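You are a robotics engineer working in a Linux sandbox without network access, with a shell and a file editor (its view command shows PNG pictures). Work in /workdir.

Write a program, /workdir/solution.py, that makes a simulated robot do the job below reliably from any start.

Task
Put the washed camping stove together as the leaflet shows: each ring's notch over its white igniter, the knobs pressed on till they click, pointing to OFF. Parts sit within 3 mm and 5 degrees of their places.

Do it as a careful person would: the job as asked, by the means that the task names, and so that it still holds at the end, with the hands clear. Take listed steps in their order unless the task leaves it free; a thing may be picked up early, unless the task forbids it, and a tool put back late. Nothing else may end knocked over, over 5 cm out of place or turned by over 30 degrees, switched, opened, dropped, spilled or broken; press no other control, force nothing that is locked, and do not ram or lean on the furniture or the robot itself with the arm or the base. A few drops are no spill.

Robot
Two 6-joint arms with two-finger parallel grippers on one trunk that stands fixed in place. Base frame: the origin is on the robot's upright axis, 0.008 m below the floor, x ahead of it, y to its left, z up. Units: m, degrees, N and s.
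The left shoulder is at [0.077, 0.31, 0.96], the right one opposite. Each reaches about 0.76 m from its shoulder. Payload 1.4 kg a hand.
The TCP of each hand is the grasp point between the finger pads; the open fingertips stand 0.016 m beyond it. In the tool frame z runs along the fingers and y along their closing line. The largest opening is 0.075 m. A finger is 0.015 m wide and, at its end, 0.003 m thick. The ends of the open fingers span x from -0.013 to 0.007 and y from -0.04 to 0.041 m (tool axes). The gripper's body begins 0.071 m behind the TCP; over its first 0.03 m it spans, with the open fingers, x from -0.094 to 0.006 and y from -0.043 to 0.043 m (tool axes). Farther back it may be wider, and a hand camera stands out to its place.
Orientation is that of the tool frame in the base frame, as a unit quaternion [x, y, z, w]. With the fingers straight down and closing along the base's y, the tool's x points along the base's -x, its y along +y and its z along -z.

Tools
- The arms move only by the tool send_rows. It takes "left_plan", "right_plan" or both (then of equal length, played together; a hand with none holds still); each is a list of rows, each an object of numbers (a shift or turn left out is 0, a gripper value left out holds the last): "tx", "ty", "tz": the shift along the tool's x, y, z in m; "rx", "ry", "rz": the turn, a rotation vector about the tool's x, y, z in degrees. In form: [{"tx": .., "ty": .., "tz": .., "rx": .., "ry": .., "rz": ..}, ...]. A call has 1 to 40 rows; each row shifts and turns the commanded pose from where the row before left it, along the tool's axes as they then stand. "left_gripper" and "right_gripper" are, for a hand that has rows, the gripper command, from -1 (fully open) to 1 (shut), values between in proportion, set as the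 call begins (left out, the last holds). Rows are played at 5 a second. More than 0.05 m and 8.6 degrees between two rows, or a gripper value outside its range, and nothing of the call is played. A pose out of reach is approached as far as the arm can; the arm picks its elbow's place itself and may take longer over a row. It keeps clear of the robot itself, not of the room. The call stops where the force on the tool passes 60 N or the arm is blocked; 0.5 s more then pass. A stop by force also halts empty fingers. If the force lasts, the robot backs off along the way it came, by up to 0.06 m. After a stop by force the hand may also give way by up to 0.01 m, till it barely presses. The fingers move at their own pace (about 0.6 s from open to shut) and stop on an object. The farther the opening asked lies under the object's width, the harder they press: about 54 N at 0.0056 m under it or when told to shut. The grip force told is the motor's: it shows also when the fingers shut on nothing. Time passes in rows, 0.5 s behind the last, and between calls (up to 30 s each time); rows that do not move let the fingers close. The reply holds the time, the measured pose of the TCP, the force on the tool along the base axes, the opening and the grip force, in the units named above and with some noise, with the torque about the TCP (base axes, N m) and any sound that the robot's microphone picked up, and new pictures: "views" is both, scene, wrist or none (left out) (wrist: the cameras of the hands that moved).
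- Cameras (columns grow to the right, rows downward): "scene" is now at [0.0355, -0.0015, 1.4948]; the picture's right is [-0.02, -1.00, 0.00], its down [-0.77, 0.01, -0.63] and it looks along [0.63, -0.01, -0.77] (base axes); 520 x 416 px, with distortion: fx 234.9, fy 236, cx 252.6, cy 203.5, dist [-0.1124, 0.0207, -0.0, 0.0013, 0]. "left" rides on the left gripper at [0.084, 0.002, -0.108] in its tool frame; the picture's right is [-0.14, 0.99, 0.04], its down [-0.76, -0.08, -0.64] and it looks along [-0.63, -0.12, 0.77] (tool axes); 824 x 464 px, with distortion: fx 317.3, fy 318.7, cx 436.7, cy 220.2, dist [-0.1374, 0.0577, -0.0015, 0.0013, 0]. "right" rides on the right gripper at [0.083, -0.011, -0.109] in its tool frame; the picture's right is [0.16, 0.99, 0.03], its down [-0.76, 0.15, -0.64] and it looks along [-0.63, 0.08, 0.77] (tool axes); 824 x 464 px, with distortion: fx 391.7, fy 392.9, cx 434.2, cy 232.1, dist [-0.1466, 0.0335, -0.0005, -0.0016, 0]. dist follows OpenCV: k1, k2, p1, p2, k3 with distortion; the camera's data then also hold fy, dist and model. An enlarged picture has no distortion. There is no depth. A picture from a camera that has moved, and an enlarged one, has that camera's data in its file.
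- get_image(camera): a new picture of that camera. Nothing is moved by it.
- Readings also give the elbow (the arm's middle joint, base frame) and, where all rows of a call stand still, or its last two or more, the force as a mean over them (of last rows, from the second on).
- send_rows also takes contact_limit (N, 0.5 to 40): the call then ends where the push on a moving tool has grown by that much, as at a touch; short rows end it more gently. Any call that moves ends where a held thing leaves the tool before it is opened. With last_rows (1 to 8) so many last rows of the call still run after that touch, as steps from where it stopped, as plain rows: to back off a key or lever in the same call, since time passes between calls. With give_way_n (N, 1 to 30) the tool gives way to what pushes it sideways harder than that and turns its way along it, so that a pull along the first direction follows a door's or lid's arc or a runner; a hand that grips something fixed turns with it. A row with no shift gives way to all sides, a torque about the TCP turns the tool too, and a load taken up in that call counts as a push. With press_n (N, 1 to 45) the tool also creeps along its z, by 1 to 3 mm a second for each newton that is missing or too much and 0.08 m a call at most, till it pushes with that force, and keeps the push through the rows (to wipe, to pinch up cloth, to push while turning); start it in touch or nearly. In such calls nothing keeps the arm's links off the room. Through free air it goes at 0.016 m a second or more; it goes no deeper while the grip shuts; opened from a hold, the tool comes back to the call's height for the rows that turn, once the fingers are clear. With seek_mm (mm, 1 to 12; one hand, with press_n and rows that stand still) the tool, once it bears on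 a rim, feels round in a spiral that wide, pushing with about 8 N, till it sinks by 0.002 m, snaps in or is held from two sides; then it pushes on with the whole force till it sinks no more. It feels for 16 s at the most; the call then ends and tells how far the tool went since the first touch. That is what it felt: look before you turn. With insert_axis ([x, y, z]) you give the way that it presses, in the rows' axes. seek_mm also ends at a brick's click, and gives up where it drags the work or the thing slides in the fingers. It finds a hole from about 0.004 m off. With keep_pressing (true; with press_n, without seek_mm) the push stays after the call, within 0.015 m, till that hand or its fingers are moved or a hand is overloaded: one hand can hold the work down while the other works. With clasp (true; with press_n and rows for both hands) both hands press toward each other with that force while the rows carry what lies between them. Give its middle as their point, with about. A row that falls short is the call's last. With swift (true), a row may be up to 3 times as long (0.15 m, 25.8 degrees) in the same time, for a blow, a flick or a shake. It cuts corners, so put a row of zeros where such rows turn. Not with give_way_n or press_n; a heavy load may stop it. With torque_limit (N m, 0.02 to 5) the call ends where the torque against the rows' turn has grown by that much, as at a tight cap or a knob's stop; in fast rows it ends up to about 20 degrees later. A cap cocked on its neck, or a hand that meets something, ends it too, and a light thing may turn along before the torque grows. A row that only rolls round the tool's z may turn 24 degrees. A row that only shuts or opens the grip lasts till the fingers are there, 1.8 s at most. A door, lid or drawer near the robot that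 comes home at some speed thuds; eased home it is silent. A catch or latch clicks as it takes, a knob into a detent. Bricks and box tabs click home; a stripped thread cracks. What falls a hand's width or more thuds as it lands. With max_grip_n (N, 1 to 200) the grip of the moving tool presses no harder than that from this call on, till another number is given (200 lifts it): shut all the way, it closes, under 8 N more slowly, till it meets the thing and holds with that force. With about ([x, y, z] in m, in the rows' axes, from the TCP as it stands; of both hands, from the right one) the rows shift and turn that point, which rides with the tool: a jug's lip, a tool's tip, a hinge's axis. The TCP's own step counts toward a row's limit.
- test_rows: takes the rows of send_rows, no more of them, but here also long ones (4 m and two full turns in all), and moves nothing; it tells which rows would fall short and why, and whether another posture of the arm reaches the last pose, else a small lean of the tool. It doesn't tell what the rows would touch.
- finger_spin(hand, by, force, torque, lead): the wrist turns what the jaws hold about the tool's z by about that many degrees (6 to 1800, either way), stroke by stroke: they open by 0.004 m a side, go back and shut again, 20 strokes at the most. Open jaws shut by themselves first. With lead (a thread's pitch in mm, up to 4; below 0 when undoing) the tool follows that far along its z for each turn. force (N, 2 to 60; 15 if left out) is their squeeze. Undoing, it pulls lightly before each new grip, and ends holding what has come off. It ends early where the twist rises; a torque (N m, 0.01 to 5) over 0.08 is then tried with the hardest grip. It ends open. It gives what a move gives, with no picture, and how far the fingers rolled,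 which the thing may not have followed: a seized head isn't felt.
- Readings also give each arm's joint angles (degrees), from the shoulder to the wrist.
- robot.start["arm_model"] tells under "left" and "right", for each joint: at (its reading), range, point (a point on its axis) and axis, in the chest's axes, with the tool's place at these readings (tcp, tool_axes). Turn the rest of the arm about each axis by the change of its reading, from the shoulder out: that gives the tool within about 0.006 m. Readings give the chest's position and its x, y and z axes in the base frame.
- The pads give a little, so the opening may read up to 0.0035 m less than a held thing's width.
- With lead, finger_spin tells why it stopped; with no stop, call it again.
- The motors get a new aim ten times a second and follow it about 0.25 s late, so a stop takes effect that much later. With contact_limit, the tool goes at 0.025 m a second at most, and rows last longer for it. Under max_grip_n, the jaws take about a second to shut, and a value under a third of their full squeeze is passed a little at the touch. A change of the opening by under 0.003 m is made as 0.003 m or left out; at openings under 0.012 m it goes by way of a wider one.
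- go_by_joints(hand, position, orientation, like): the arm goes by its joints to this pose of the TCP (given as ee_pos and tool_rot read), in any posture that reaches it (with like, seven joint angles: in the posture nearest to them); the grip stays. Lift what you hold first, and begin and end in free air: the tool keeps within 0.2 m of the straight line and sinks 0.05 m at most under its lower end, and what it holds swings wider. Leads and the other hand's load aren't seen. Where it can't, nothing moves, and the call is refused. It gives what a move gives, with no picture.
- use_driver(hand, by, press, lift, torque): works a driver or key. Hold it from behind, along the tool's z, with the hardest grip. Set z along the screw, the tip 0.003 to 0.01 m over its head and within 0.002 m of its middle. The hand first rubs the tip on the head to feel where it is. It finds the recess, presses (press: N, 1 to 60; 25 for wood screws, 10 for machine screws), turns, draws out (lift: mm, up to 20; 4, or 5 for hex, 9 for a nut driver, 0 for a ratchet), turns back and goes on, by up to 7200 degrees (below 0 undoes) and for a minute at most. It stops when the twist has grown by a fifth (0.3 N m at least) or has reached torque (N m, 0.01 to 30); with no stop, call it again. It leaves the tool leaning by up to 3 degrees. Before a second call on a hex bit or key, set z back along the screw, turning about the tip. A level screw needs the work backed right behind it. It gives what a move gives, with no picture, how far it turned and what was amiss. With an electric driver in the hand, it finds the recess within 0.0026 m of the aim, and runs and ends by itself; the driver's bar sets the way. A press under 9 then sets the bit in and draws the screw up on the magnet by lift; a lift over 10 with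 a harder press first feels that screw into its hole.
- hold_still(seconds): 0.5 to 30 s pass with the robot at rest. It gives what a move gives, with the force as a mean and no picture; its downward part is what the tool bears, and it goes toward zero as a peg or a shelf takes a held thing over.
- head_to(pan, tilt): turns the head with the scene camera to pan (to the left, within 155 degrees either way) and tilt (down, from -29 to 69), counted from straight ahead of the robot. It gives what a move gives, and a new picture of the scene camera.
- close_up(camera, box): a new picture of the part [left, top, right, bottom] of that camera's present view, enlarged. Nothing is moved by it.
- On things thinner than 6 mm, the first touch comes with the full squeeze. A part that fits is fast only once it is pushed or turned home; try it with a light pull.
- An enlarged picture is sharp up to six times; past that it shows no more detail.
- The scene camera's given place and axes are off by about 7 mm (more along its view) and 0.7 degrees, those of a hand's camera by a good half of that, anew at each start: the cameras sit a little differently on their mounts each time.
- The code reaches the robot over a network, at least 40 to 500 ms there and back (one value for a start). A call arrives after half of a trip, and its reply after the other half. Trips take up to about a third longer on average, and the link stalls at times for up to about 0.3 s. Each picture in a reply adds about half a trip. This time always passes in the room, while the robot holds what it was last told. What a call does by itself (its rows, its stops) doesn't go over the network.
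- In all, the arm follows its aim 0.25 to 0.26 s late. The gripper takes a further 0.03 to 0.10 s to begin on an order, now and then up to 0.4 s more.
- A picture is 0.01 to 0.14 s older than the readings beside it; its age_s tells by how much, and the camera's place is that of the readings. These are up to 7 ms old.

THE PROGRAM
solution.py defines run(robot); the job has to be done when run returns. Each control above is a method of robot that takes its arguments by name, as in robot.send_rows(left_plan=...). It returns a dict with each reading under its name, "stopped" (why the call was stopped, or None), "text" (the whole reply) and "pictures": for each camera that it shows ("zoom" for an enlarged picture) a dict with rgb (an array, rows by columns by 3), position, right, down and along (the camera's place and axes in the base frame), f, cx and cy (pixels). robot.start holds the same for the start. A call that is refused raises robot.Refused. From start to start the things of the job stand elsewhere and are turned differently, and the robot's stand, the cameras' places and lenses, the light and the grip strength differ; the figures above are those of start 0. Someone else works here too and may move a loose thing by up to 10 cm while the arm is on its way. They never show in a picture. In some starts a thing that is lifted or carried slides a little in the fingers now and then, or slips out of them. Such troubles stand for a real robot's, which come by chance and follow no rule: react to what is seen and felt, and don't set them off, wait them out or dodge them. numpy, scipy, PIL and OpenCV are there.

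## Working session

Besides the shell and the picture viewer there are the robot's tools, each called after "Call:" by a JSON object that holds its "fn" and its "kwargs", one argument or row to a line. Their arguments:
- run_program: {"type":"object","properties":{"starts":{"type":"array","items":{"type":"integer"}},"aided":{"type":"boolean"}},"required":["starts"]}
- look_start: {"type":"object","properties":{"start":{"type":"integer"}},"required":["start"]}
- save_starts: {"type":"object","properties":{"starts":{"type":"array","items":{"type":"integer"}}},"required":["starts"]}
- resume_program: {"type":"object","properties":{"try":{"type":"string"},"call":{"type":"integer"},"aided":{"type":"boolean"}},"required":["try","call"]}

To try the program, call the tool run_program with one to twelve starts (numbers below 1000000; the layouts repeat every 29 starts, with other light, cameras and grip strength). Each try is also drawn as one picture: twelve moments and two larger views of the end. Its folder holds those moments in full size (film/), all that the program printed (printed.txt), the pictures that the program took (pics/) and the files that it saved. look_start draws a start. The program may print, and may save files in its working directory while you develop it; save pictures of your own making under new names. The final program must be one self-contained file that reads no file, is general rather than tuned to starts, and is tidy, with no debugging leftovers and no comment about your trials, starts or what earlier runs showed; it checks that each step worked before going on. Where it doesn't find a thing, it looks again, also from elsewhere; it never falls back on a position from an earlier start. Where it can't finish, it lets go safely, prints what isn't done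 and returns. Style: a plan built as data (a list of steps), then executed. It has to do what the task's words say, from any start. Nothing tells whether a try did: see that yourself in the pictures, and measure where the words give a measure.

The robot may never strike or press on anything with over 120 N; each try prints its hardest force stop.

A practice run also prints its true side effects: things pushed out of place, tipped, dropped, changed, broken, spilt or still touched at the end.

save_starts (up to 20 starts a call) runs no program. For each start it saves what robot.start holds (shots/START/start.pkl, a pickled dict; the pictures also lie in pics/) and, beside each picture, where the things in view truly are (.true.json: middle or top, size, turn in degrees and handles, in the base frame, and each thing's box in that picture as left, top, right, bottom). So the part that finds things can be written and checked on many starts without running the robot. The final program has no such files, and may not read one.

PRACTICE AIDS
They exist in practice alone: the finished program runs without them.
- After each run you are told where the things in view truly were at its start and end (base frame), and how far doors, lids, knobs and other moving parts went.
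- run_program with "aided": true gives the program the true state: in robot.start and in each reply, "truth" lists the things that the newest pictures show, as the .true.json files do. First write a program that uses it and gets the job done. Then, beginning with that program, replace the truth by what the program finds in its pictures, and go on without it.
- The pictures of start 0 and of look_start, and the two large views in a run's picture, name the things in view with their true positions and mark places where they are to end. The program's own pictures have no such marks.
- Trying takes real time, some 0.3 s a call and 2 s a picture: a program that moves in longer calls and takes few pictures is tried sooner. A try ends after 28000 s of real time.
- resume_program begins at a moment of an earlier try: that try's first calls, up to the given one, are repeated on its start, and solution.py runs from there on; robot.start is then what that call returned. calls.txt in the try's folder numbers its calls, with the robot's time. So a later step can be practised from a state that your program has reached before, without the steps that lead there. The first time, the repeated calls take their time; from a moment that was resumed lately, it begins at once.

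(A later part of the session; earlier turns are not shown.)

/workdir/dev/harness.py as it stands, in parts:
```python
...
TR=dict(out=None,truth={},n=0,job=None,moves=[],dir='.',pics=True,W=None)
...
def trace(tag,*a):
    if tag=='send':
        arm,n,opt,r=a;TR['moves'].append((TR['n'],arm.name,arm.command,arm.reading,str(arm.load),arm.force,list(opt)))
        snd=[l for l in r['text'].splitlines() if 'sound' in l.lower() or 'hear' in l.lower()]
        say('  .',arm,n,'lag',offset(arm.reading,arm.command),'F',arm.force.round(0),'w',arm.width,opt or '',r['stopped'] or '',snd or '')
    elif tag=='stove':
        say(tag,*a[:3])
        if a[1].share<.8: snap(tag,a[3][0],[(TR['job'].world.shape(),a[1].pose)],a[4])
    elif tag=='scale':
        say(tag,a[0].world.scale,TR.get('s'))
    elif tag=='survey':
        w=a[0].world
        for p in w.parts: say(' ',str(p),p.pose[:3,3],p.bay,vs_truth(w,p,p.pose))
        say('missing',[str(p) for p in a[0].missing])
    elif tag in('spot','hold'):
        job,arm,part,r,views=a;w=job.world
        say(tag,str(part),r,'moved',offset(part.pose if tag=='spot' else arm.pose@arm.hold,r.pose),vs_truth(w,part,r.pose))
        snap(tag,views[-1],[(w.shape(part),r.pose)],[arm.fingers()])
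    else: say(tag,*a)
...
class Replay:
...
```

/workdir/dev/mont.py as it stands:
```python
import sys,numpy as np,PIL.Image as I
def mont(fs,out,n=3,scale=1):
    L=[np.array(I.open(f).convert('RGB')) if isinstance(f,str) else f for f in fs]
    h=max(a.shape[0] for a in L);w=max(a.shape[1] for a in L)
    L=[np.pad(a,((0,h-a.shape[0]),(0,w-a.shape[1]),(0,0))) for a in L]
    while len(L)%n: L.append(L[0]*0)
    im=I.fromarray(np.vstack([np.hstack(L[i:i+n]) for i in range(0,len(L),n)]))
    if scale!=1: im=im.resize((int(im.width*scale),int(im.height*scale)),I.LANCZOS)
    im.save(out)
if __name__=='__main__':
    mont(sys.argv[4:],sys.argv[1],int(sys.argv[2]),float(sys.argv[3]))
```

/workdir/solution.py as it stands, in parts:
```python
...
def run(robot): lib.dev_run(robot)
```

```bash
cd /workdir; grep -v '^[0-9]*   \. ' runs/013_start25/trace.txt | cut -c1-150 | grep -v surprise | head -150
```

```text
11 fingers left [sh 0.95 q 0.90 n 100] (0.9 -0.5 4.6 0.0 -0.1 -0.0)
12 stove L [sh 0.97 q 0.90 n 326] (1.5 -2.5 1.4 -0.5 2.2 -1.4)
14 stove L [sh 0.96 q 0.86 n 275] (1.1 -2.9 -0.5 -0.8 -0.4 -0.1)
16 stove L [sh 0.98 q 0.90 n 342] (-0.5 -0.1 -2.0 0.2 0.2 -0.3)
18 stove L [sh 0.95 q 0.87 n 364] (-0.1 -0.4 -0.1 -0.0 -0.2 -0.0)
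20 stove L [sh 0.99 q 0.92 n 276] (0.3 -0.1 -0.1 -0.1 -0.1 0.1)
22 stove L [sh 0.97 q 0.91 n 309] (-0.1 -1.0 -0.2 0.1 -0.0 0.1)
25 fingers right [sh 0.96 q 0.90 n 100] (2.9 0.3 -1.0 0.2 0.2 -0.2)
26 stove R [sh 0.91 q 0.74 n 216] (1.4 -6.6 -0.5 -1.7 -0.5 3.7)
28 stove R [sh 0.91 q 0.79 n 354] (0.7 0.6 -2.6 -1.0 0.3 -0.0)
30 stove R [sh 0.80 q 0.69 n 232] (5.3 1.2 -4.0 0.1 0.2 0.2)
32 stove R [sh 0.83 q 0.66 n 209] (-2.9 -2.5 -1.0 0.1 -0.6 -0.1)
34 stove R [sh 0.85 q 0.77 n 342] (1.0 0.1 0.3 0.2 -0.1 -0.1)
36 stove R [sh 0.91 q 0.80 n 306] (-0.3 -2.1 -0.9 -0.3 0.1 -0.2)
38 scale 1.024 1.025
43 lead support 0.9541 [sh 0.89 q 0.87 n 174]
44 lead support 0.9341 [sh 0.88 q 0.85 n 181]
45 lead support 0.9296 [sh 0.87 q 0.84 n 167]
46 lead medium cap 0.9797 [sh 0.95 q 0.92 n 63]
47 lead small cap 0.9776 [sh 0.94 q 0.90 n 62]
48 lead large cap 0.9751 [sh 1.00 q 0.96 n 66]
49 lead knob 0.953 [sh 0.79 q 0.76 n 54]
49 lead knob 0.9362 [sh 0.72 q 0.69 n 49]
49 lead knob 0.9065 [sh 0.85 q 0.81 n 59]
49 lead small ring 0.6155 [sh 0.96 q 0.90 n 111]
50 lead medium ring 0.5848 [sh 0.96 q 0.89 n 131]
51 lead large ring 0.5554 [sh 0.96 q 0.89 n 147]
51   support [ 0.65 -0.15  0.74] None truth-est [ 0.8 -0.2  0.5] yaw 0.2 tilt 0/0.1
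51   support [0.39 0.61 0.74] None truth-est [ 0.5 -0.   2. ] yaw -0.2 tilt 0/0.2
51   support [0.65 0.57 0.74] None truth-est [-0.6 -0.4  2.1] yaw -0.3 tilt 0/0.1
51   medium cap [ 0.37 -0.16  0.74] None truth-est [-0.4  0.7  2.2] yaw 0.0 tilt 0/0.4
51   small cap [0.3  0.37 0.74] None truth-est [ 0.3 -0.6  2.1] yaw 0.0 tilt 0/0.5
51   large cap [0.33 0.08 0.74] None truth-est [ 0.4 -0.2  2.4] yaw 0.0 tilt 0/0.4
51   knob [ 0.46 -0.09  0.74] None truth-est [-0.   0.8  1.2] yaw 0.8 tilt 0/0.1
51   knob [0.3  0.43 0.74] None truth-est [ 0.3 -0.   1.3] yaw -0.5 tilt 0/0.1
51   knob [ 0.32 -0.11  0.74] None truth-est [-0.   0.   1.6] yaw 0.0 tilt 0/0.0
51   small ring [ 0.35 -0.01  0.74] None truth-est [0.9 0.2 1.3] yaw -0.1 tilt 0/0.1
51   medium ring [0.31 0.27 0.74] None truth-est [0.6 0.1 1.5] yaw -0.4 tilt 0/0.2
51   large ring [ 0.44 -0.31  0.74] None truth-est [-0.2  0.7  1.3] yaw -14.9 tilt 0/0.1
51 missing []
51 leg medium ring 0 left lean 10 w 47.1 open 59 head 150 from [0.31 0.27] to [0.54 0.38] last True
53 stove L [sh 0.97 q 0.89 n 112] (0.9 -0.8 -1.1 -0.1 -0.1 -0.1)
53 spot medium ring [sh 0.98 q 0.94 n 129] moved (-0.3 -0.0 -0.2 0.2 -0.1 0.1) truth-est [0.9 0.2 1.8] yaw -0.4 tilt 0/0.1
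57 stove L [sh 0.96 q 0.87 n 86] (-0.1 0.4 -0.2 -0.1 0.1 0.0)
57 spot medium ring [sh 0.98 q 0.93 n 130] moved (0.2 -0.2 -0.2 0.1 -0.1 -0.1) truth-est [0.8 0.4 1.9] yaw -0.4 tilt 0/0.2
58 width 0.046 0.04713
61 stove L [sh 0.88 q 0.81 n 119] (0.0 -1.2 0.3 0.0 0.1 -0.1)
62 hold medium ring [sh 1.00 q 0.92 n 126] moved (-0.3 -0.1 0.5 -0.1 0.1 0.2) truth-est [ 0.5 -1.   1.3] yaw 0.4 tilt 0/0.2
69 stove L [sh 0.90 q 0.82 n 114] (-0.2 0.4 -0.8 0.1 0.1 0.1)
70 hold medium ring [sh 1.00 q 0.94 n 126] moved (-0.1 -0.1 0.1 -0.0 0.0 0.0) truth-est [ 1.3 -0.1  1.1] yaw -0.0 tilt 0/0.2
77 stove L [sh 0.91 q 0.84 n 116] (0.2 0.6 0.5 0.0 0.1 0.1)
78 hold medium ring [sh 0.99 q 0.93 n 125] moved (-0.0 -0.0 0.0 -0.0 -0.0 -0.0) truth-est [ 0.  -0.9  0.9] yaw 0.0 tilt 0/0.2
85 stove L [sh 0.90 q 0.83 n 114] (0.5 -0.5 -0.2 0.0 0.1 0.1)
86 hold medium ring [sh 0.98 q 0.93 n 124] moved (0.0 -0.0 0.0 0.0 -0.0 -0.0) truth-est [ 0.  -1.1  1.5] yaw 0.1 tilt 0/0.2
87 down (1.7 -0.5 13.8 -0.1 -0.4 0.1)
88 down (0.7 -0.9 10.7 -0.1 -0.1 0.0)
89 down (-0.0 -0.5 6.0 -0.2 0.1 -0.0)
90 down (1.2 0.0 2.9 -0.1 0.0 -0.0)
91 down (0.1 0.3 -1.4 0.1 -0.3 -0.1)
92 down (-0.4 0.5 -1.9 0.1 -0.1 0.0)
95 stove L [sh 0.91 q 0.83 n 125] (0.2 0.1 -0.2 0.0 0.1 0.0)
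95 spot medium ring [sh 0.98 q 0.90 n 130] moved (-0.4 0.1 -1.4 -0.1 0.0 -0.2) truth-est [ 0.3 -0.1  1.3] yaw 0.2 tilt 0/0.1
95 leg small ring 1 left lean 10 w 38.9 open 51 head -30 from [ 0.35 -0.01] to [0.55 0.23] last True
97 stove L [sh 0.97 q 0.86 n 123] (0.7 -0.8 -0.7 0.2 0.1 0.1)
97 spot small ring [sh 0.98 q 0.90 n 123] moved (0.5 0.1 -0.9 -0.0 0.1 -0.0) truth-est [0.4 0.1 2.1] yaw -0.1 tilt 0/0.2
104 stove L [sh 0.93 q 0.78 n 102] (1.3 0.3 -0.6 0.1 0.0 0.0)
104 spot small ring [sh 0.97 q 0.89 n 116] moved (0.6 -0.0 -0.3 0.1 -0.0 0.0) truth-est [-0.1  0.1  2.4] yaw -0.1 tilt 0/0.2
108 width 0.0378 0.03893
111 stove L [sh 0.84 q 0.78 n 191] (-1.3 0.0 0.1 -0.1 -0.1 -0.0)
112 hold small ring [sh 0.94 q 0.87 n 102] moved (-0.3 -0.3 0.5 -0.1 0.2 -0.1) truth-est [0.9 0.4 1.1] yaw -0.0 tilt 0/0.1
119 stove L [sh 0.86 q 0.79 n 186] (-0.3 -0.0 -0.6 -0.0 -0.0 0.0)
120 hold small ring [sh 0.94 q 0.88 n 101] moved (0.0 -0.0 -0.0 0.0 -0.0 -0.0) truth-est [1.3 0.9 1.5] yaw 0.1 tilt 0/0.1
122 stove L [sh 0.82 q 0.74 n 189] (0.1 -0.0 -0.0 -0.0 -0.0 -0.1)
123 hold small ring [sh 0.96 q 0.89 n 103] moved (0.0 0.0 0.0 0.0 0.0 -0.0) truth-est [0.8 0.8 1.5] yaw -0.0 tilt 0/0.2
127 stove L [sh 0.86 q 0.79 n 184] (-0.3 -0.0 0.4 0.0 -0.1 0.0)
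128 hold small ring [sh 0.95 q 0.89 n 102] moved (-0.0 -0.0 -0.0 -0.0 -0.0 -0.0) truth-est [0.5 0.9 1.5] yaw -0.0 tilt 0/0.2
129 down (0.1 0.4 10.5 -0.0 -0.3 0.1)
130 down (-0.7 0.1 8.5 -0.1 0.2 0.1)
131 down (-0.0 -0.4 5.7 -0.2 -0.0 -0.1)
132 down (0.0 -0.4 1.9 -0.2 -0.0 -0.2)
133 down (-0.4 0.2 -1.5 -0.0 0.1 -0.2)
134 down (-0.3 0.2 -1.4 -0.0 0.1 -0.2)
137 stove L [sh 0.83 q 0.75 n 197] (0.2 -0.3 -0.1 -0.1 -0.1 0.0)
137 spot small ring [sh 0.95 q 0.86 n 119] moved (0.2 0.4 -1.4 0.1 -0.0 -0.4) truth-est [0.7 0.  1.3] yaw 0.4 tilt 0/0.1
137 leg large ring 2 right lean 10 w 55.3 open 67 head -150 from [ 0.44 -0.31] to [ 0.33 -0.03] last False
140 stove R [sh 0.00 q 0.00 n 0] (0.0 0.0 0.0 0.0 0.0 0.0)
140 spot large ring [sh 0.95 q 0.82 n 138] moved (7.3 2.3 -3.2 0.2 0.4 -0.1) truth-est [-7.5 -1.6  4.5] yaw -14.8 tilt 0/0.6
148 stove R [sh 0.00 q 0.00 n 0] (0.0 0.0 0.0 0.0 0.0 0.0)
148 spot large ring [sh 0.96 q 0.79 n 148] moved (0.6 0.2 -0.2 0.0 0.1 0.0) truth-est [-8.2 -1.8  4.7] yaw -14.8 tilt 0/0.7
149 width 0.0533 0.05532
152 stove R [sh 0.96 q 0.82 n 108] (-5.5 -4.2 2.6 0.1 0.1 0.2)
153 hold large ring [sh 0.96 q 0.87 n 141] moved (-0.2 0.3 0.7 0.5 0.2 -0.1) truth-est [ 0.2 -1.6  2.3] yaw -15.0 tilt 1/1.0
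155 down (0.4 0.6 -0.3 -0.0 0.0 0.1)
156 down (0.9 1.1 -1.0 0.1 -0.1 0.1)
157 down (0.1 0.7 -1.9 0.2 -0.1 0.1)
158 down (0.2 0.4 -2.0 0.1 -0.1 0.1)
161 stove R [sh 0.97 q 0.87 n 77] (-1.9 -0.1 0.5 -0.0 0.1 -0.1)
161 spot large ring [sh 0.91 q 0.77 n 139] moved (0.1 0.4 -1.9 -0.2 -0.1 0.0) truth-est [-0.1 -0.3  2.6] yaw -15.6 tilt 0/0.3
161 leg large ring 2 left lean 27 w 55.3 open 67 head 60 from [ 0.34 -0.03] to [0.56 0.07] last True
165 stove L [sh 0.97 q 0.90 n 79] (-0.0 0.9 -0.2 0.1 0.0 0.0)
165 spot large ring [sh 0.94 q 0.86 n 132] moved (-0.5 -1.3 0.3 0.3 0.2 -0.1) truth-est [0.4 1.  2.3] yaw -15.4 tilt 0/0.1
168 stove L [sh 0.90 q 0.86 n 35] (3.4 -3.5 -0.9 0.2 -0.1 0.5)
168 spot large ring [sh 0.91 q 0.81 n 119] moved (0.1 0.1 0.1 0.1 0.0 0.0) truth-est [0.3 1.  2.2] yaw -15.5 tilt 0/0.1
169 width 0.0533 0.05532
172 stove L [sh 1.00 q 0.93 n 87] (-1.0 0.2 0.3 -0.1 0.1 -0.1)
173 hold large ring [sh 0.94 q 0.88 n 121] moved (0.5 -0.0 0.8 -0.1 -0.3 0.4) truth-est [-0.2 -0.2  1.2] yaw -15.7 tilt 0/0.4
180 stove L [sh 0.99 q 0.92 n 75] (-0.2 0.1 -0.1 -0.0 -0.0 -0.1)
181 hold large ring [sh 0.94 q 0.87 n 120] moved (-0.0 0.0 0.0 0.0 0.0 0.0) truth-est [-0.2 -0.1  1. ] yaw -14.8 tilt 0/0.2
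188 stove L [sh 0.99 q 0.94 n 74] (0.2 0.5 0.5 -0.0 0.0 -0.0)
189 hold large ring [sh 0.94 q 0.87 n 120] moved (0.0 -0.0 -0.0 -0.0 0.0 0.0) truth-est [ 0.6 -0.4  0.8] yaw -15.0 tilt 0/0.1
190 down (1.6 -0.6 15.6 -0.1 -0.3 0.0)
191 down (-0.6 -0.1 9.3 -0.0 -0.1 -0.2)
192 down (-0.3 -0.6 8.0 -0.1 0.0 -0.1)
193 down (0.4 -0.2 7.4 -0.1 0.0 -0.1)
194 down (1.2 -0.4 7.2 0.1 -0.3 -0.1)
197 stove L [sh 0.97 q 0.89 n 84] (-0.1 0.5 -0.5 -0.0 0.0 0.0)
197 spot large ring [sh 0.30 q 0.20 n 41] moved (5.7 -1.6 -0.3 0.1 0.2 -1.1) truth-est [-3.9  1.3  5.3] yaw -13.9 tilt 10/0.3
197 Traceback (most recent call last):
  File "/workdir/dev/harness.py", line 67, in dev_run
    try: (main or run)(r)
         ~~~~~~~~~~~~~^^^
  File "/workdir/src/j_job.py", line 218, in run
    job.fit_part(kind)
    ~~~~~~~~~~~~^^^^^^
  File "/workdir/src/j_job.py", line 205, in fit_part
    self.stand(part, leg)
    ~~~~~~~~~~^^^^^^^^^^^
  File "/workdir/src/j_job.py", line 192, in stand
    self.spot(arm, part, 4 * MM)
    ~~~~~~~~~^^^^^^^^^^^^^^^^^^^
  File "/workdir/src/j_job.py", line 132, in spot
    raise Setback(f"the {part} is not where it was")
lib.Setback: the large ring is not where it was
```

```bash
cd /workdir && cat > dev/rp.py <<'EOF'
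from lib import *
import lib
d=glob.glob(f'/workdir/runs/{sys.argv[1]}')[0];TR['out']=open('/workdir/v/trace.txt','w');os.system('rm -rf /workdir/v/o;mkdir -p /workdir/v/o');TR['dir']='/workdir/v/o';TR['all']=True
try: run(Replay(d,int(sys.argv[2]) if len(sys.argv)>2 else 10**9))
except KeyboardInterrupt as e: print(e)
EOF
sed -i "s/if a\[1\].share<.8:/if a[1].share<.8 or TR.get('all'):/" dev/harness.py; cd dev; python rp.py '013*' 142; cd ..; R=runs/013_start25; python dev/mont.py v/a.png 2 1 v/o/o030_stove.jpg v/o/o032_stove.jpg $R/pics/140_right.png $R/pics/153_zoom.png $R/pics/189_zoom.png $R/pics/051_zoom.png; grep '   \. ' $R/trace.txt | sed -n '22,52p' | cut -c1-90
```

```text
58   . L 1 lag (-1.6 -0.9 -1.7 -0.1 0.2 0.0) F [-0.  0.  2.] w 0.046 {'left_gripper': 1.0}
59   . L 2 lag (2.7 -1.8 1.4 0.0 -0.3 -0.1) F [ 0.  1. -2.] w 0.046   
60   . L 28 lag (-0.6 1.3 -3.6 0.2 0.3 0.4) F [ 1. -1.  0.] w 0.046   
63   . L 3 lag (-1.1 1.3 -3.3 0.1 0.2 0.3) F [5. 1. 0.] w 0.046   
64   . L 1 lag (0.6 0.8 0.7 0.1 -0.3 0.1) F [ 1.  1. -1.] w 0.046   
65   . L 1 lag (1.4 0.6 3.0 -0.0 -0.8 -0.0) F [-2.  0. -0.] w 0.046   
66   . L 1 lag (1.0 0.9 4.1 -0.1 -0.8 -0.1) F [-2. -0. -0.] w 0.046   
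67   . L 1 lag (1.3 -0.8 4.8 0.1 -0.8 -0.2) F [-3. -1. -2.] w 0.046   
68   . L 1 lag (0.9 -1.1 4.5 -0.0 -0.7 -0.2) F [-3. -0. -1.] w 0.046   
71   . L 1 lag (1.1 -0.6 3.5 -0.1 -0.5 -0.0) F [ 1.  0. -0.] w 0.046   
72   . L 1 lag (1.1 -1.1 3.5 -0.1 -0.3 -0.1) F [1. 1. 0.] w 0.046   
73   . L 1 lag (1.1 -1.6 3.5 -0.2 -0.2 -0.1) F [ 1. -0.  1.] w 0.046   
74   . L 1 lag (0.8 -1.4 0.2 0.1 -0.1 -0.1) F [-1. -1. -1.] w 0.046   
75   . L 1 lag (-0.0 -1.2 -2.2 0.3 -0.0 -0.1) F [-4. -0. -1.] w 0.046   
76   . L 1 lag (1.2 -1.4 0.5 0.1 -0.2 -0.1) F [ 1.  0. -0.] w 0.046   
79   . L 1 lag (1.8 -1.1 1.9 0.0 -0.4 -0.1) F [-2.  0. -1.] w 0.046   
80   . L 1 lag (1.0 -0.8 1.4 -0.0 -0.2 -0.0) F [-4. -0. -1.] w 0.046   
81   . L 1 lag (0.2 -1.0 0.7 -0.1 -0.1 -0.1) F [ 0.  0. -0.] w 0.046   
82   . L 1 lag (1.6 -0.5 2.7 -0.0 -0.3 -0.0) F [ 2. -0.  0.] w 0.046   
83   . L 1 lag (1.8 -0.5 1.8 -0.1 -0.4 0.0) F [-2. -0. -0.] w 0.046   
84   . L 1 lag (2.1 -0.8 0.8 -0.1 -0.5 -0.0) F [ 1. -0.  0.] w 0.046   
87   . L 1 lag (0.8 -0.7 -1.9 -0.1 0.1 -0.0) F [-5. -1. -1.] w 0.046   
88   . L 1 lag (-0.3 2.1 -2.8 0.0 0.2 0.1) F [-3. -1.  0.] w 0.046   
89   . L 1 lag (0.1 0.6 -2.0 0.2 0.1 -0.1) F [-4. -0.  0.] w 0.046   
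90   . L 1 lag (-1.1 0.5 -3.0 0.3 0.1 -0.0) F [ 2. -1.  0.] w 0.046   
91   . L 1 lag (-1.1 0.4 -2.7 0.2 0.4 0.1) F [3. 1. 4.] w 0.046   
92   . L 1 lag (-0.6 -0.2 -2.3 0.1 0.5 0.0) F [-4. -1. -1.] w 0.046   
93   . L 1 lag (-0.8 0.1 -2.5 0.2 0.5 0.1) F [-3. -0. -2.] w 0.0588 {'left_gripper': -0.57
94   . L 4 lag (1.2 0.6 5.1 0.3 -0.4 0.2) F [-1. -1. -0.] w 0.0588   
96   . L 26 lag (-1.4 -0.8 -3.9 0.2 -0.1 -0.2) F [ 1. -2.  0.] w 0.0508 {'left_gripper': -
98   . L 3 lag (-2.8 0.2 -4.6 0.5 0.2 -0.3) F [ 1. -1. -0.] w 0.0508   Traceback (most recent call last):
  File "/workdir/dev/rp.py", line 4, in <module>
    try: run(Replay(d,int(sys.argv[2]) if len(sys.argv)>2 else 10**9))
         ~~~^^^^^^^^^^^^^^^^^^^^^^^^^^^^^^^^^^^^^^^^^^^^^^^^^^^^^^^^^^
  File "/workdir/src/j_job.py", line 213, in run
    job.find_stove()
    ~~~~~~~~~~~~~~^^
  File "/workdir/src/j_job.py", line 34, in find_stove
    self.head.look(aim, USUAL_HEIGHT - STOVE_HEIGHT * MM)
    ~~~~~~~~~~~~~~^^^^^^^^^^^^^^^^^^^^^^^^^^^^^^^^^^^^^^^
  File "/workdir/src/h_survey.py", line 40, in look
    self.robot.head_to(pan=aim[0], tilt=aim[1])
    ~~~~~~~~~~~~~~~~~~^^^^^^^^^^^^^^^^^^^^^^^^^
  File "/workdir/dev/harness.py", line 60, in g
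    return {**o,'pictures':{c:{**p,'rgb':np.array(PIL.Image.open(f'{s.d}/pics/{i:03d}_{c}.png').convert('RGB'))} for c,p in o['pictures'].items()}}
                                                  ~~~~~~~~~~~~~~^^^^^^^^^^^^^^^^^^^^^^^^^^^^^^^
    fp = builtins.open(filename, "rb")
FileNotFoundError: [Errno 2] No such file or directory: '/workdir/runs/013_start25/pics/003_scene.png'
Traceback (most recent call last):
  File "/workdir/dev/mont.py", line 11, in <module>
    mont(sys.argv[4:],sys.argv[1],int(sys.argv[2]),float(sys.argv[3]))
    ~~~~^^^^^^^^^^^^^^^^^^^^^^^^^^^^^^^^^^^^^^^^^^^^^^^^^^^^^^^^^^^^^^
  File "/workdir/dev/mont.py", line 3, in mont
    L=[np.array(I.open(f).convert('RGB')) if isinstance(f,str) else f for f in fs]
                ~~~~~~^^^
FileNotFoundError: [Errno 2] No such file or directory: 'v/o/o030_stove.jpg'
```

View /workdir/v/a.png

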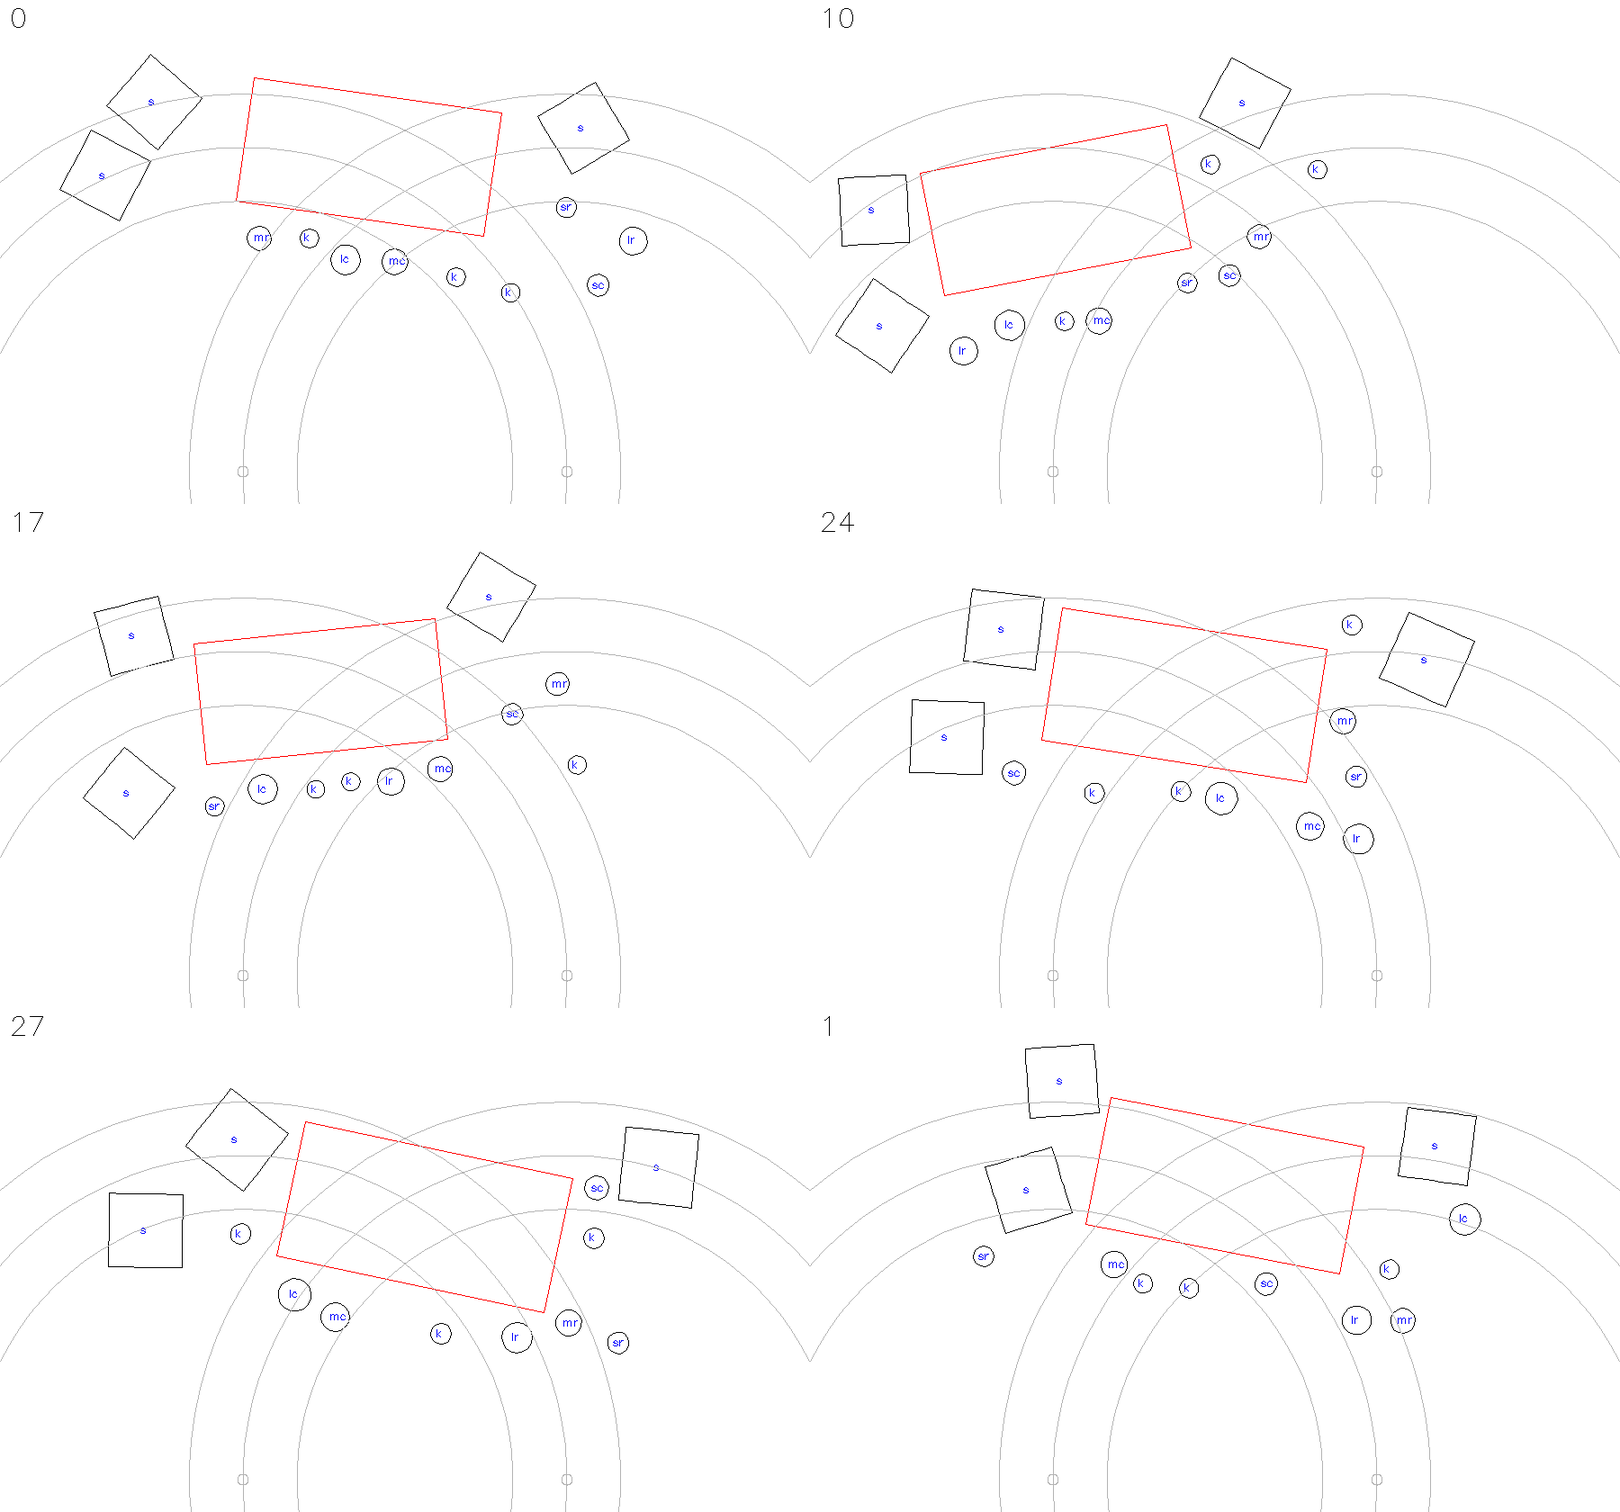

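```bash
cd /workdir && ls runs/013_start25/pics | grep png | tr '\n' ' '; df -h /workdir | tail -1; du -sh runs shots; tail -3 runs/013_start25/calls.txt | cut -c1-200
```

```text
000_left.png 000_right.png 000_scene.png 004_scene.png 005_scene.png 006_zoom.png 007_zoom.png 008_zoom.png 009_zoom.png 010_zoom.png 013_left.png 014_left.png 016_left.png 019_left.png 021_left.png 024_left.png 026_left.png 031_right.png 032_right.png 034_right.png 037_right.png 039_right.png 042_right.png 044_right.png 048_scene.png 049_zoom.png 050_zoom.png 051_zoom.png 052_zoom.png 053_zoom.png 054_zoom.png 055_zoom.png 056_zoom.png 057_zoom.png 058_zoom.png 060_zoom.png 061_zoom.png 064_left.png 068_left.png 074_left.png 075_zoom.png 082_left.png 083_zoom.png 091_left.png 092_zoom.png 100_left.png 101_zoom.png 111_left.png 114_left.png 121_left.png 130_left.png 131_zoom.png 138_left.png 139_zoom.png 141_left.png 142_zoom.png 147_left.png 148_zoom.png 158_left.png 162_right.png 171_right.png 175_right.png 176_zoom.png 185_right.png 190_left.png 194_left.png 198_left.png 199_zoom.png 206_left.png 207_zoom.png 215_left.png 216_zoom.png 224_left.png /dev/vda        252G  2.5G   79G   3% /
866M	runs
179M	shots
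195 268.4 s send_rows
196 269.9 s send_rows
197 270.0 s get_image
```

```bash
cd /workdir && ls && wc -l src/* dev/*.py && cat src/a_geometry.py src/b_shape.py src/c_models.py
```

```text
dev
pics
runs
shots
solution.py
src
start0
v
    93 src/a_geometry.py
    87 src/b_shape.py
   116 src/c_models.py
   238 src/d_vision.py
    95 src/e_kinematics.py
    93 src/f_world.py
   185 src/g_planning.py
   127 src/h_survey.py
   104 src/i_arm.py
   218 src/j_job.py
    71 dev/base.py
    34 dev/c1.py
    39 dev/c2.py
    32 dev/c3.py
    12 dev/c4.py
    26 dev/c5.py
    84 dev/ef.py
    69 dev/harness.py
    18 dev/kin0.py
    20 dev/lay.py
    26 dev/lib.py
    16 dev/m1.py
    27 dev/m2.py
    12 dev/m3.py
    29 dev/m4.py
    15 dev/m5.py
    29 dev/m6.py
    58 dev/models.py
    11 dev/mont.py
    18 dev/overview.py
    32 dev/p1.py
    12 dev/p2.py
     5 dev/rp.py
    17 dev/s1.py
    21 dev/s2.py
  2089 total
import functools
import itertools
from dataclasses import dataclass, field

import cv2
import numpy as np
from scipy.ndimage import maximum_filter1d
from scipy.spatial import ConvexHull
from scipy.spatial.transform import Rotation

MM = 0.001
DEG = np.pi / 180
UP = np.array([0.0, 0.0, 1.0])
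inv = np.linalg.inv
norm = np.linalg.norm


# ---------------------------------------------------------------- geometry

def rotation(vectors):
    vectors = np.array(vectors, float)
    return Rotation.from_rotvec(vectors.reshape(-1, 3)).as_matrix().reshape(*vectors.shape, 3)


def rotation_vector(matrix):
    return Rotation.from_matrix(matrix[:3, :3]).as_rotvec()


def frame(axes=np.eye(3), origin=(0, 0, 0)):
    poses = np.tile(np.eye(4), (*np.broadcast_shapes(np.shape(axes)[:-2], np.shape(origin)[:-1]), 1, 1))
    poses[..., :3, :3], poses[..., :3, 3] = axes, origin
    return poses


def upright(origin, yaw=0.0):
    return frame(rotation(np.multiply.outer(yaw, UP)), origin)


def raised(poses, height):
    return frame(origin=np.multiply.outer(height, UP)) @ poses


def apply(poses, points):
    origins = poses[..., None, :3, 3] if poses.ndim > 2 else poses[:3, 3]
    return np.asarray(points, float) @ poses[..., :3, :3].swapaxes(-1, -2) + origins


def nudged(poses, steps):
    """Each pose shifted by its step[:3] and turned by step[3:] about its own origin, in outer axes."""
    return frame(rotation(steps[..., 3:]) @ poses[..., :3, :3], poses[..., :3, 3] + steps[..., :3])


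def offset(start, end):
    """The step that nudges one pose into another."""
    return np.r_[end[:3, 3] - start[:3, 3], rotation_vector(end[:3, :3] @ start[:3, :3].T)]


def yaw_of(pose):
    return np.arctan2(pose[1, 0] - pose[0, 1], pose[0, 0] + pose[1, 1])


def tilt_of(pose):
    return np.arccos(np.clip(pose[2, 2], -1, 1))


def wrapped(angle, period=2 * np.pi):
    return (angle + period / 2) % period - period / 2


def unit(vectors):
    return vectors / (norm(vectors, axis=-1, keepdims=True) + 1e-12)


def dot(a, b):
    return np.einsum("...i,...i->...", a, b)


def circle(radius, corners=32, middle=(0, 0)):
    angles = np.arange(corners) * 2 * np.pi / corners
    return np.c_[np.cos(angles), np.sin(angles)] * radius + middle


def rectangle(x0, x1, y0, y1):
    return np.array([[x0, y0], [x1, y0], [x1, y1], [x0, y1]], float)


def level(outline, z):
    return np.c_[outline, np.full(len(outline), float(z))]


def distance(start, end):
    """How far apart two poses are, with a turn counted as its arc at a hand's length."""
    return norm(offset(start, end) * [1, 1, 1, 0.15, 0.15, 0.15])
# ---------------------------------------------------------------- shapes

DARK, SHADED, LIGHT = 0.0, 0.5, 1.0


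class Shape:
    """A thing as the cameras see it: convex blocks, and short edges between faces of known tone.

    It is drawn in millimetres at nominal size and stored in metres. Each edge row holds its
    middle, its run, the normals of the faces on its left and right, and their two tones.
    """

    def __init__(self, tint=(0.5, 0.5, 0.0)):
        self.tint = tint
        self.edges = np.zeros((0, 14))
        self.faces = []                  # the planes of each block
        self.balls = np.zeros((0, 4))    # and a ball round it

    def add_edges(self, starts, ends, normals, tones, pieces=1):
        run = (ends - starts) / pieces * MM
        left, right = (np.broadcast_to(normal, starts.shape) for normal in normals)
        for piece in range(pieces):
            rows = np.c_[starts * MM + run * (piece + 0.5), run, left, right,
                         np.tile(tones, (len(starts), 1))]
            self.edges = np.r_[self.edges, rows]

    def add_mark(self, outline, tone=DARK, pieces=1, sides=slice(None)):
        """A flat patch of colour; the outline runs anticlockwise as seen from outside."""
        normal = unit(np.cross(outline[1] - outline[0], outline[2] - outline[1]))
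        self.add_edges(outline[sides], np.roll(outline, -1, 0)[sides], (normal, normal),
                       (tone, DARK if tone == LIGHT else LIGHT), pieces)

    def add_block(self, corners):
        middle = corners.mean(0)
        self.balls = np.r_[self.balls, [np.r_[middle, norm(corners - middle, axis=1).max()] * MM]]
        self.faces.append(np.unique(ConvexHull(corners * MM).equations.round(6), axis=0))

    def add_loft(self, outlines, tones=DARK, pieces=(1, 2), solid=True):
        """A body through a stack of outlines; tones are those of its foot, each band and its top."""
        stack = np.array(outlines, float)
        ahead = np.roll(stack, -1, 1)
        axis = np.tile(unit(stack[-1].mean(0) - stack[0].mean(0)), (1, stack.shape[1], 1))
        normals = np.r_[-axis, unit(np.cross((ahead - stack)[:-1], np.diff(stack, axis=0))), axis]
        tones = np.broadcast_to(tones, len(normals))
        for i, outline in enumerate(stack):
            self.add_edges(outline, ahead[i], normals[[i + 1, i]], tones[[i + 1, i]], pieces[0])
            if i:
                self.add_edges(stack[i - 1], outline, (np.roll(normals[i], 1, 0), normals[i]),
                               tones[[i, i]], pieces[1])
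        if solid:
            self.add_block(stack.reshape(-1, 3))

    def add_turned(self, profile, tones=DARK, middle=(0, 0), corners=32):
        self.add_loft([level(circle(radius, corners, middle), z) for radius, z in profile], tones)

    def scaled(self, scale):
        shape = Shape(self.tint)
        shape.edges = np.c_[self.edges[:, :6] * scale, self.edges[:, 6:]]
        shape.balls = self.balls * scale
        shape.faces = [faces * [1, 1, 1, scale] for faces in self.faces]
        return shape

    def hides(self, points, eye, margin):
        """Which points lie behind this shape, grown by a margin, as seen from the eye."""
        hidden = np.zeros(len(points), bool)
        rays = eye - points
        sights = eye - self.balls[:, :3]
        passing = dot(sights, sights) - (unit(rays) @ sights.T) ** 2 < (self.balls[:, 3] + 2 * abs(margin)) ** 2
        for block in np.flatnonzero(passing.any(0)):
            near, faces = np.flatnonzero(passing[:, block]), self.faces[block]
            rate = rays[near] @ faces[:, :3].T + 1e-12
            cross = (margin - faces[:, 3] - points[near] @ faces[:, :3].T) / rate
            enter = np.where(rate < 0, cross, 0).max(1, initial=0)
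            leave = np.where(rate > 0, cross, 1).min(1, initial=1)
            hidden[near[enter < leave]] = True
        return hidden

    def seen_from(self, eye):
        """The edges that show from the eye, and for each +1 if its left is the darker side, else -1."""
        sight = unit(eye - self.edges[:, :3])
        facing = np.c_[dot(sight, self.edges[:, 6:9]), dot(sight, self.edges[:, 9:12])] > 0
        left, right = np.where(facing, self.edges[:, 12:], LIGHT).T
        shown = np.flatnonzero(left != right)
        # An outline is lost in front of the same shape as well as behind it.
        start = np.where(facing[shown].all(1), 0.5 * MM, -0.3)[:, None]
        shown = shown[~self.hides(self.edges[shown, :3] + sight[shown] * start, eye, -0.05 * MM)]
        return shown, np.sign(right - left)[shown]
# ---------------------------------------------------------------- the stove, its parts and the fingers

# Nominal millimetres. The stove's frame lies in the middle of its top plate, x to the right, y to the back.
STOVE_HALF, STOVE_HEIGHT = (240, 120), 56.5
BAYS, BURNER_Y, SPINDLE_Y = (-155, 0, 155), 33.6, -86.4
WELL_HALF, WELL_DEPTH = 65.5, 4.9
BURNER_TOP, IGNITER_TOP, SPINDLE_TOP, COLLAR_TOP = 8.9, 18, 12.7, 2.8
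DOTS = ((-24.9, -86.35, 3.84), (-17.0, -107.85, 2.26))
RING_RADIUS = {"small": 19, "medium": 23, "large": 27}
RING_SLOTS = {"small": 16, "medium": 19, "large": 22}
RING_SPIGOT, RING_TOP, CAP_SPIGOT, POST = 11, 25, 5, 59
# Cuts through a finger, in the tool frame: z, back x, front x, inner y, outer y.
FINGER_SECTIONS = ((-53, -80, 6.6, 2.4, 24.7), (-35, -49.9, 6.6, 2.4, 17.25), (-11, -28.8, 6.6, 0.55, 7.3),
                   (15, -6.3, 6.8, 0, 2.5), (16.2, -3.95, 5.0, 0, 2.45))


def stove_shape(sizes):
    shape = Shape(tint=(0.0, 0.8, 0.2))
    wall = np.array([[-60, WELL_HALF, -WELL_DEPTH], [60, WELL_HALF, -WELL_DEPTH],
                     [60, WELL_HALF, -0.4], [-60, WELL_HALF, -0.4]])
    for x, size in zip(BAYS, sizes):
        radius, middle = RING_RADIUS[size] + 0.9, (x, BURNER_Y)
        for dx, y, dot_radius in DOTS:
            shape.add_mark(level(circle(dot_radius, 20, (x + dx, y)), 0))
        shape.add_mark(level([[x, -66.42], [x + 4.36, -58.26], [x - 4.36, -58.26]], 0), pieces=5)
        for side in range(4):
            shape.add_mark(apply(upright([*middle, 0], side * np.pi / 2), wall), pieces=16, sides=[0, 2])
        shape.add_loft([level(circle(radius, 48, middle), z) for z in (-WELL_DEPTH, 8.0)],
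                       (LIGHT, SHADED, LIGHT), solid=False)
        shape.add_block(np.vstack([level(circle(radius, 12, middle), z) for z in (-WELL_DEPTH, 7.0)]))
        add_bore(shape, radius / 2 + 0.15, 8.1, middle)
    shape.add_mark(np.array([[-230, -120.4, -45.4], [230, -120.4, -45.4],
                             [230, -120.4, -0.9], [-230, -120.4, -0.9]]), pieces=40, sides=[2])
    shape.add_block(np.vstack([level(rectangle(-240, 240, -119, 120), z) for z in (-STOVE_HEIGHT, -WELL_DEPTH - 0.5)]))
    return shape


def add_bore(shape, radius, z, middle=(0, 0)):
    """The mouth of a round hole, whose far wall shows darker than the face around it."""
    rim, inward = level(circle(radius, 32, middle), z), -level(circle(1, 32), 0)
    shape.add_edges(rim, np.roll(rim, -1, 0), (inward, inward), (SHADED, LIGHT))


def slot_angles(size):
    """Where a ring's flame slots lie, counted from its notch."""
    first = np.arcsin(3.5 / RING_RADIUS[size]) + 12.2 * DEG
    return np.linspace(first, 2 * np.pi - first, RING_SLOTS[size])


def ring_shape(size):
    """A burner ring standing on its spigot, with the notch toward -y."""
    shape, radius = Shape(), RING_RADIUS[size]
    side = np.array([[radius + 0.1, y, z] for y, z in rectangle(-0.8, 0.8, 20.3, RING_TOP)])
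    top = level(rectangle(radius - 1.9, radius + 0.1, -0.8, 0.8), RING_TOP)
    for angle in slot_angles(size):
        turn = upright((0, 0, 0), angle - np.pi / 2)
        shape.add_mark(apply(turn, top), sides=[0, 2, 3])
        shape.add_mark(apply(turn, side), sides=[1, 3], pieces=2)
        shape.add_mark(apply(turn, side), sides=[0])
    shape.add_mark(level(circle(radius / 2 - 4.0, 24), 18.2))
    add_bore(shape, radius - 8.15, RING_TOP - 0.45)
    inner, outer = circle(radius - 7.8, 12), circle(radius - 0.5, 12)
    for i in range(12):
        wall = np.array([inner[i - 1], inner[i], outer[i], outer[i - 1]])
        shape.add_block(np.r_[level(wall, RING_SPIGOT), level(wall, RING_TOP - 0.3)])
    shape.add_block(np.r_[level(circle(radius / 2, 12), 0), level(circle(radius / 2, 12), 17)])
    shape.add_block(np.r_[level(inner, RING_SPIGOT), level(inner, 17)])
    return shape


def cap_shape(size):
    shape, radius = Shape(), RING_RADIUS[size] + 2
    shape.add_turned([(radius, CAP_SPIGOT), (radius, 9.15), (radius - 1, 9.9), (radius * 0.6, 10.6), (1, 11)],
                     corners=64)
    shape.add_turned([(radius - 11.2, 0.2), (radius - 11.2, CAP_SPIGOT + 1)])
    return shape


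def knob_shape():
    """A knob with its white pointer toward +y."""
    def bar(x, y, cut, z):
        half = np.array([[x, cut - y], [x, y - cut], [x - cut, y], [cut - x, y]])
        return level(np.r_[half, -half], z)

    shape = Shape()
    shape.add_turned([(18, 0), (18, 10), (16, 12.2)], corners=48)
    shape.add_loft([bar(5.7, 16.7, 1.6, 11), bar(5.7, 16.7, 1.6, 22.7), bar(4.35, 14.6, 1, 24.6)], pieces=(3, 3))
    shape.add_mark(level(rectangle(-1.53, 1.53, 3.1, 15.5), 25.05), LIGHT, pieces=5)
    return shape


def support_shape():
    shape = Shape()
    bars = ((rectangle(57.75, 64.25, -64.25, 64.25), 0.3, 6.95, (14, 1)),
            (rectangle(54.1, 64.0, -3.75, 3.75), 2.0, 44.2, (1, 6)),
            (rectangle(21.6, 64.0, -3.75, 3.75), 36.3, 44.2, (6, 2)))
    for side, (outline, foot, top, pieces) in itertools.product(range(4), bars):
        turn = upright((0, 0, 0), side * np.pi / 2)
        shape.add_loft([apply(turn, level(outline, z)) for z in (foot, top)], pieces=pieces)
    shape.edges = shape.edges[norm(shape.edges[:, 3:6], axis=1) > 1.0 * MM]
    return shape


@functools.lru_cache(maxsize=None)
def finger_shape(width):
    """Both fingers and the body behind them, in the tool frame."""
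    shape, half = Shape(), width / MM / 2
    for side in (1, -1):
        stack = [level(rectangle(back, front, *sorted([side * (half + inner), side * (half + outer)])), z)
                 for z, back, front, inner, outer in FINGER_SECTIONS]
        shape.add_loft(stack, pieces=(3, 10), solid=False)
        for lower, upper in zip(stack, stack[1:]):
            shape.add_block(np.r_[lower, upper])
    shape.edges = shape.edges[(shape.edges[:, 2] > -52.9 * MM) & (shape.edges[:, 0] > -40 * MM)]
    shape.add_block(np.vstack([level(rectangle(-96, 7, -half - 27, half + 27), z) for z in (-200, -54)]))
    return shape
```

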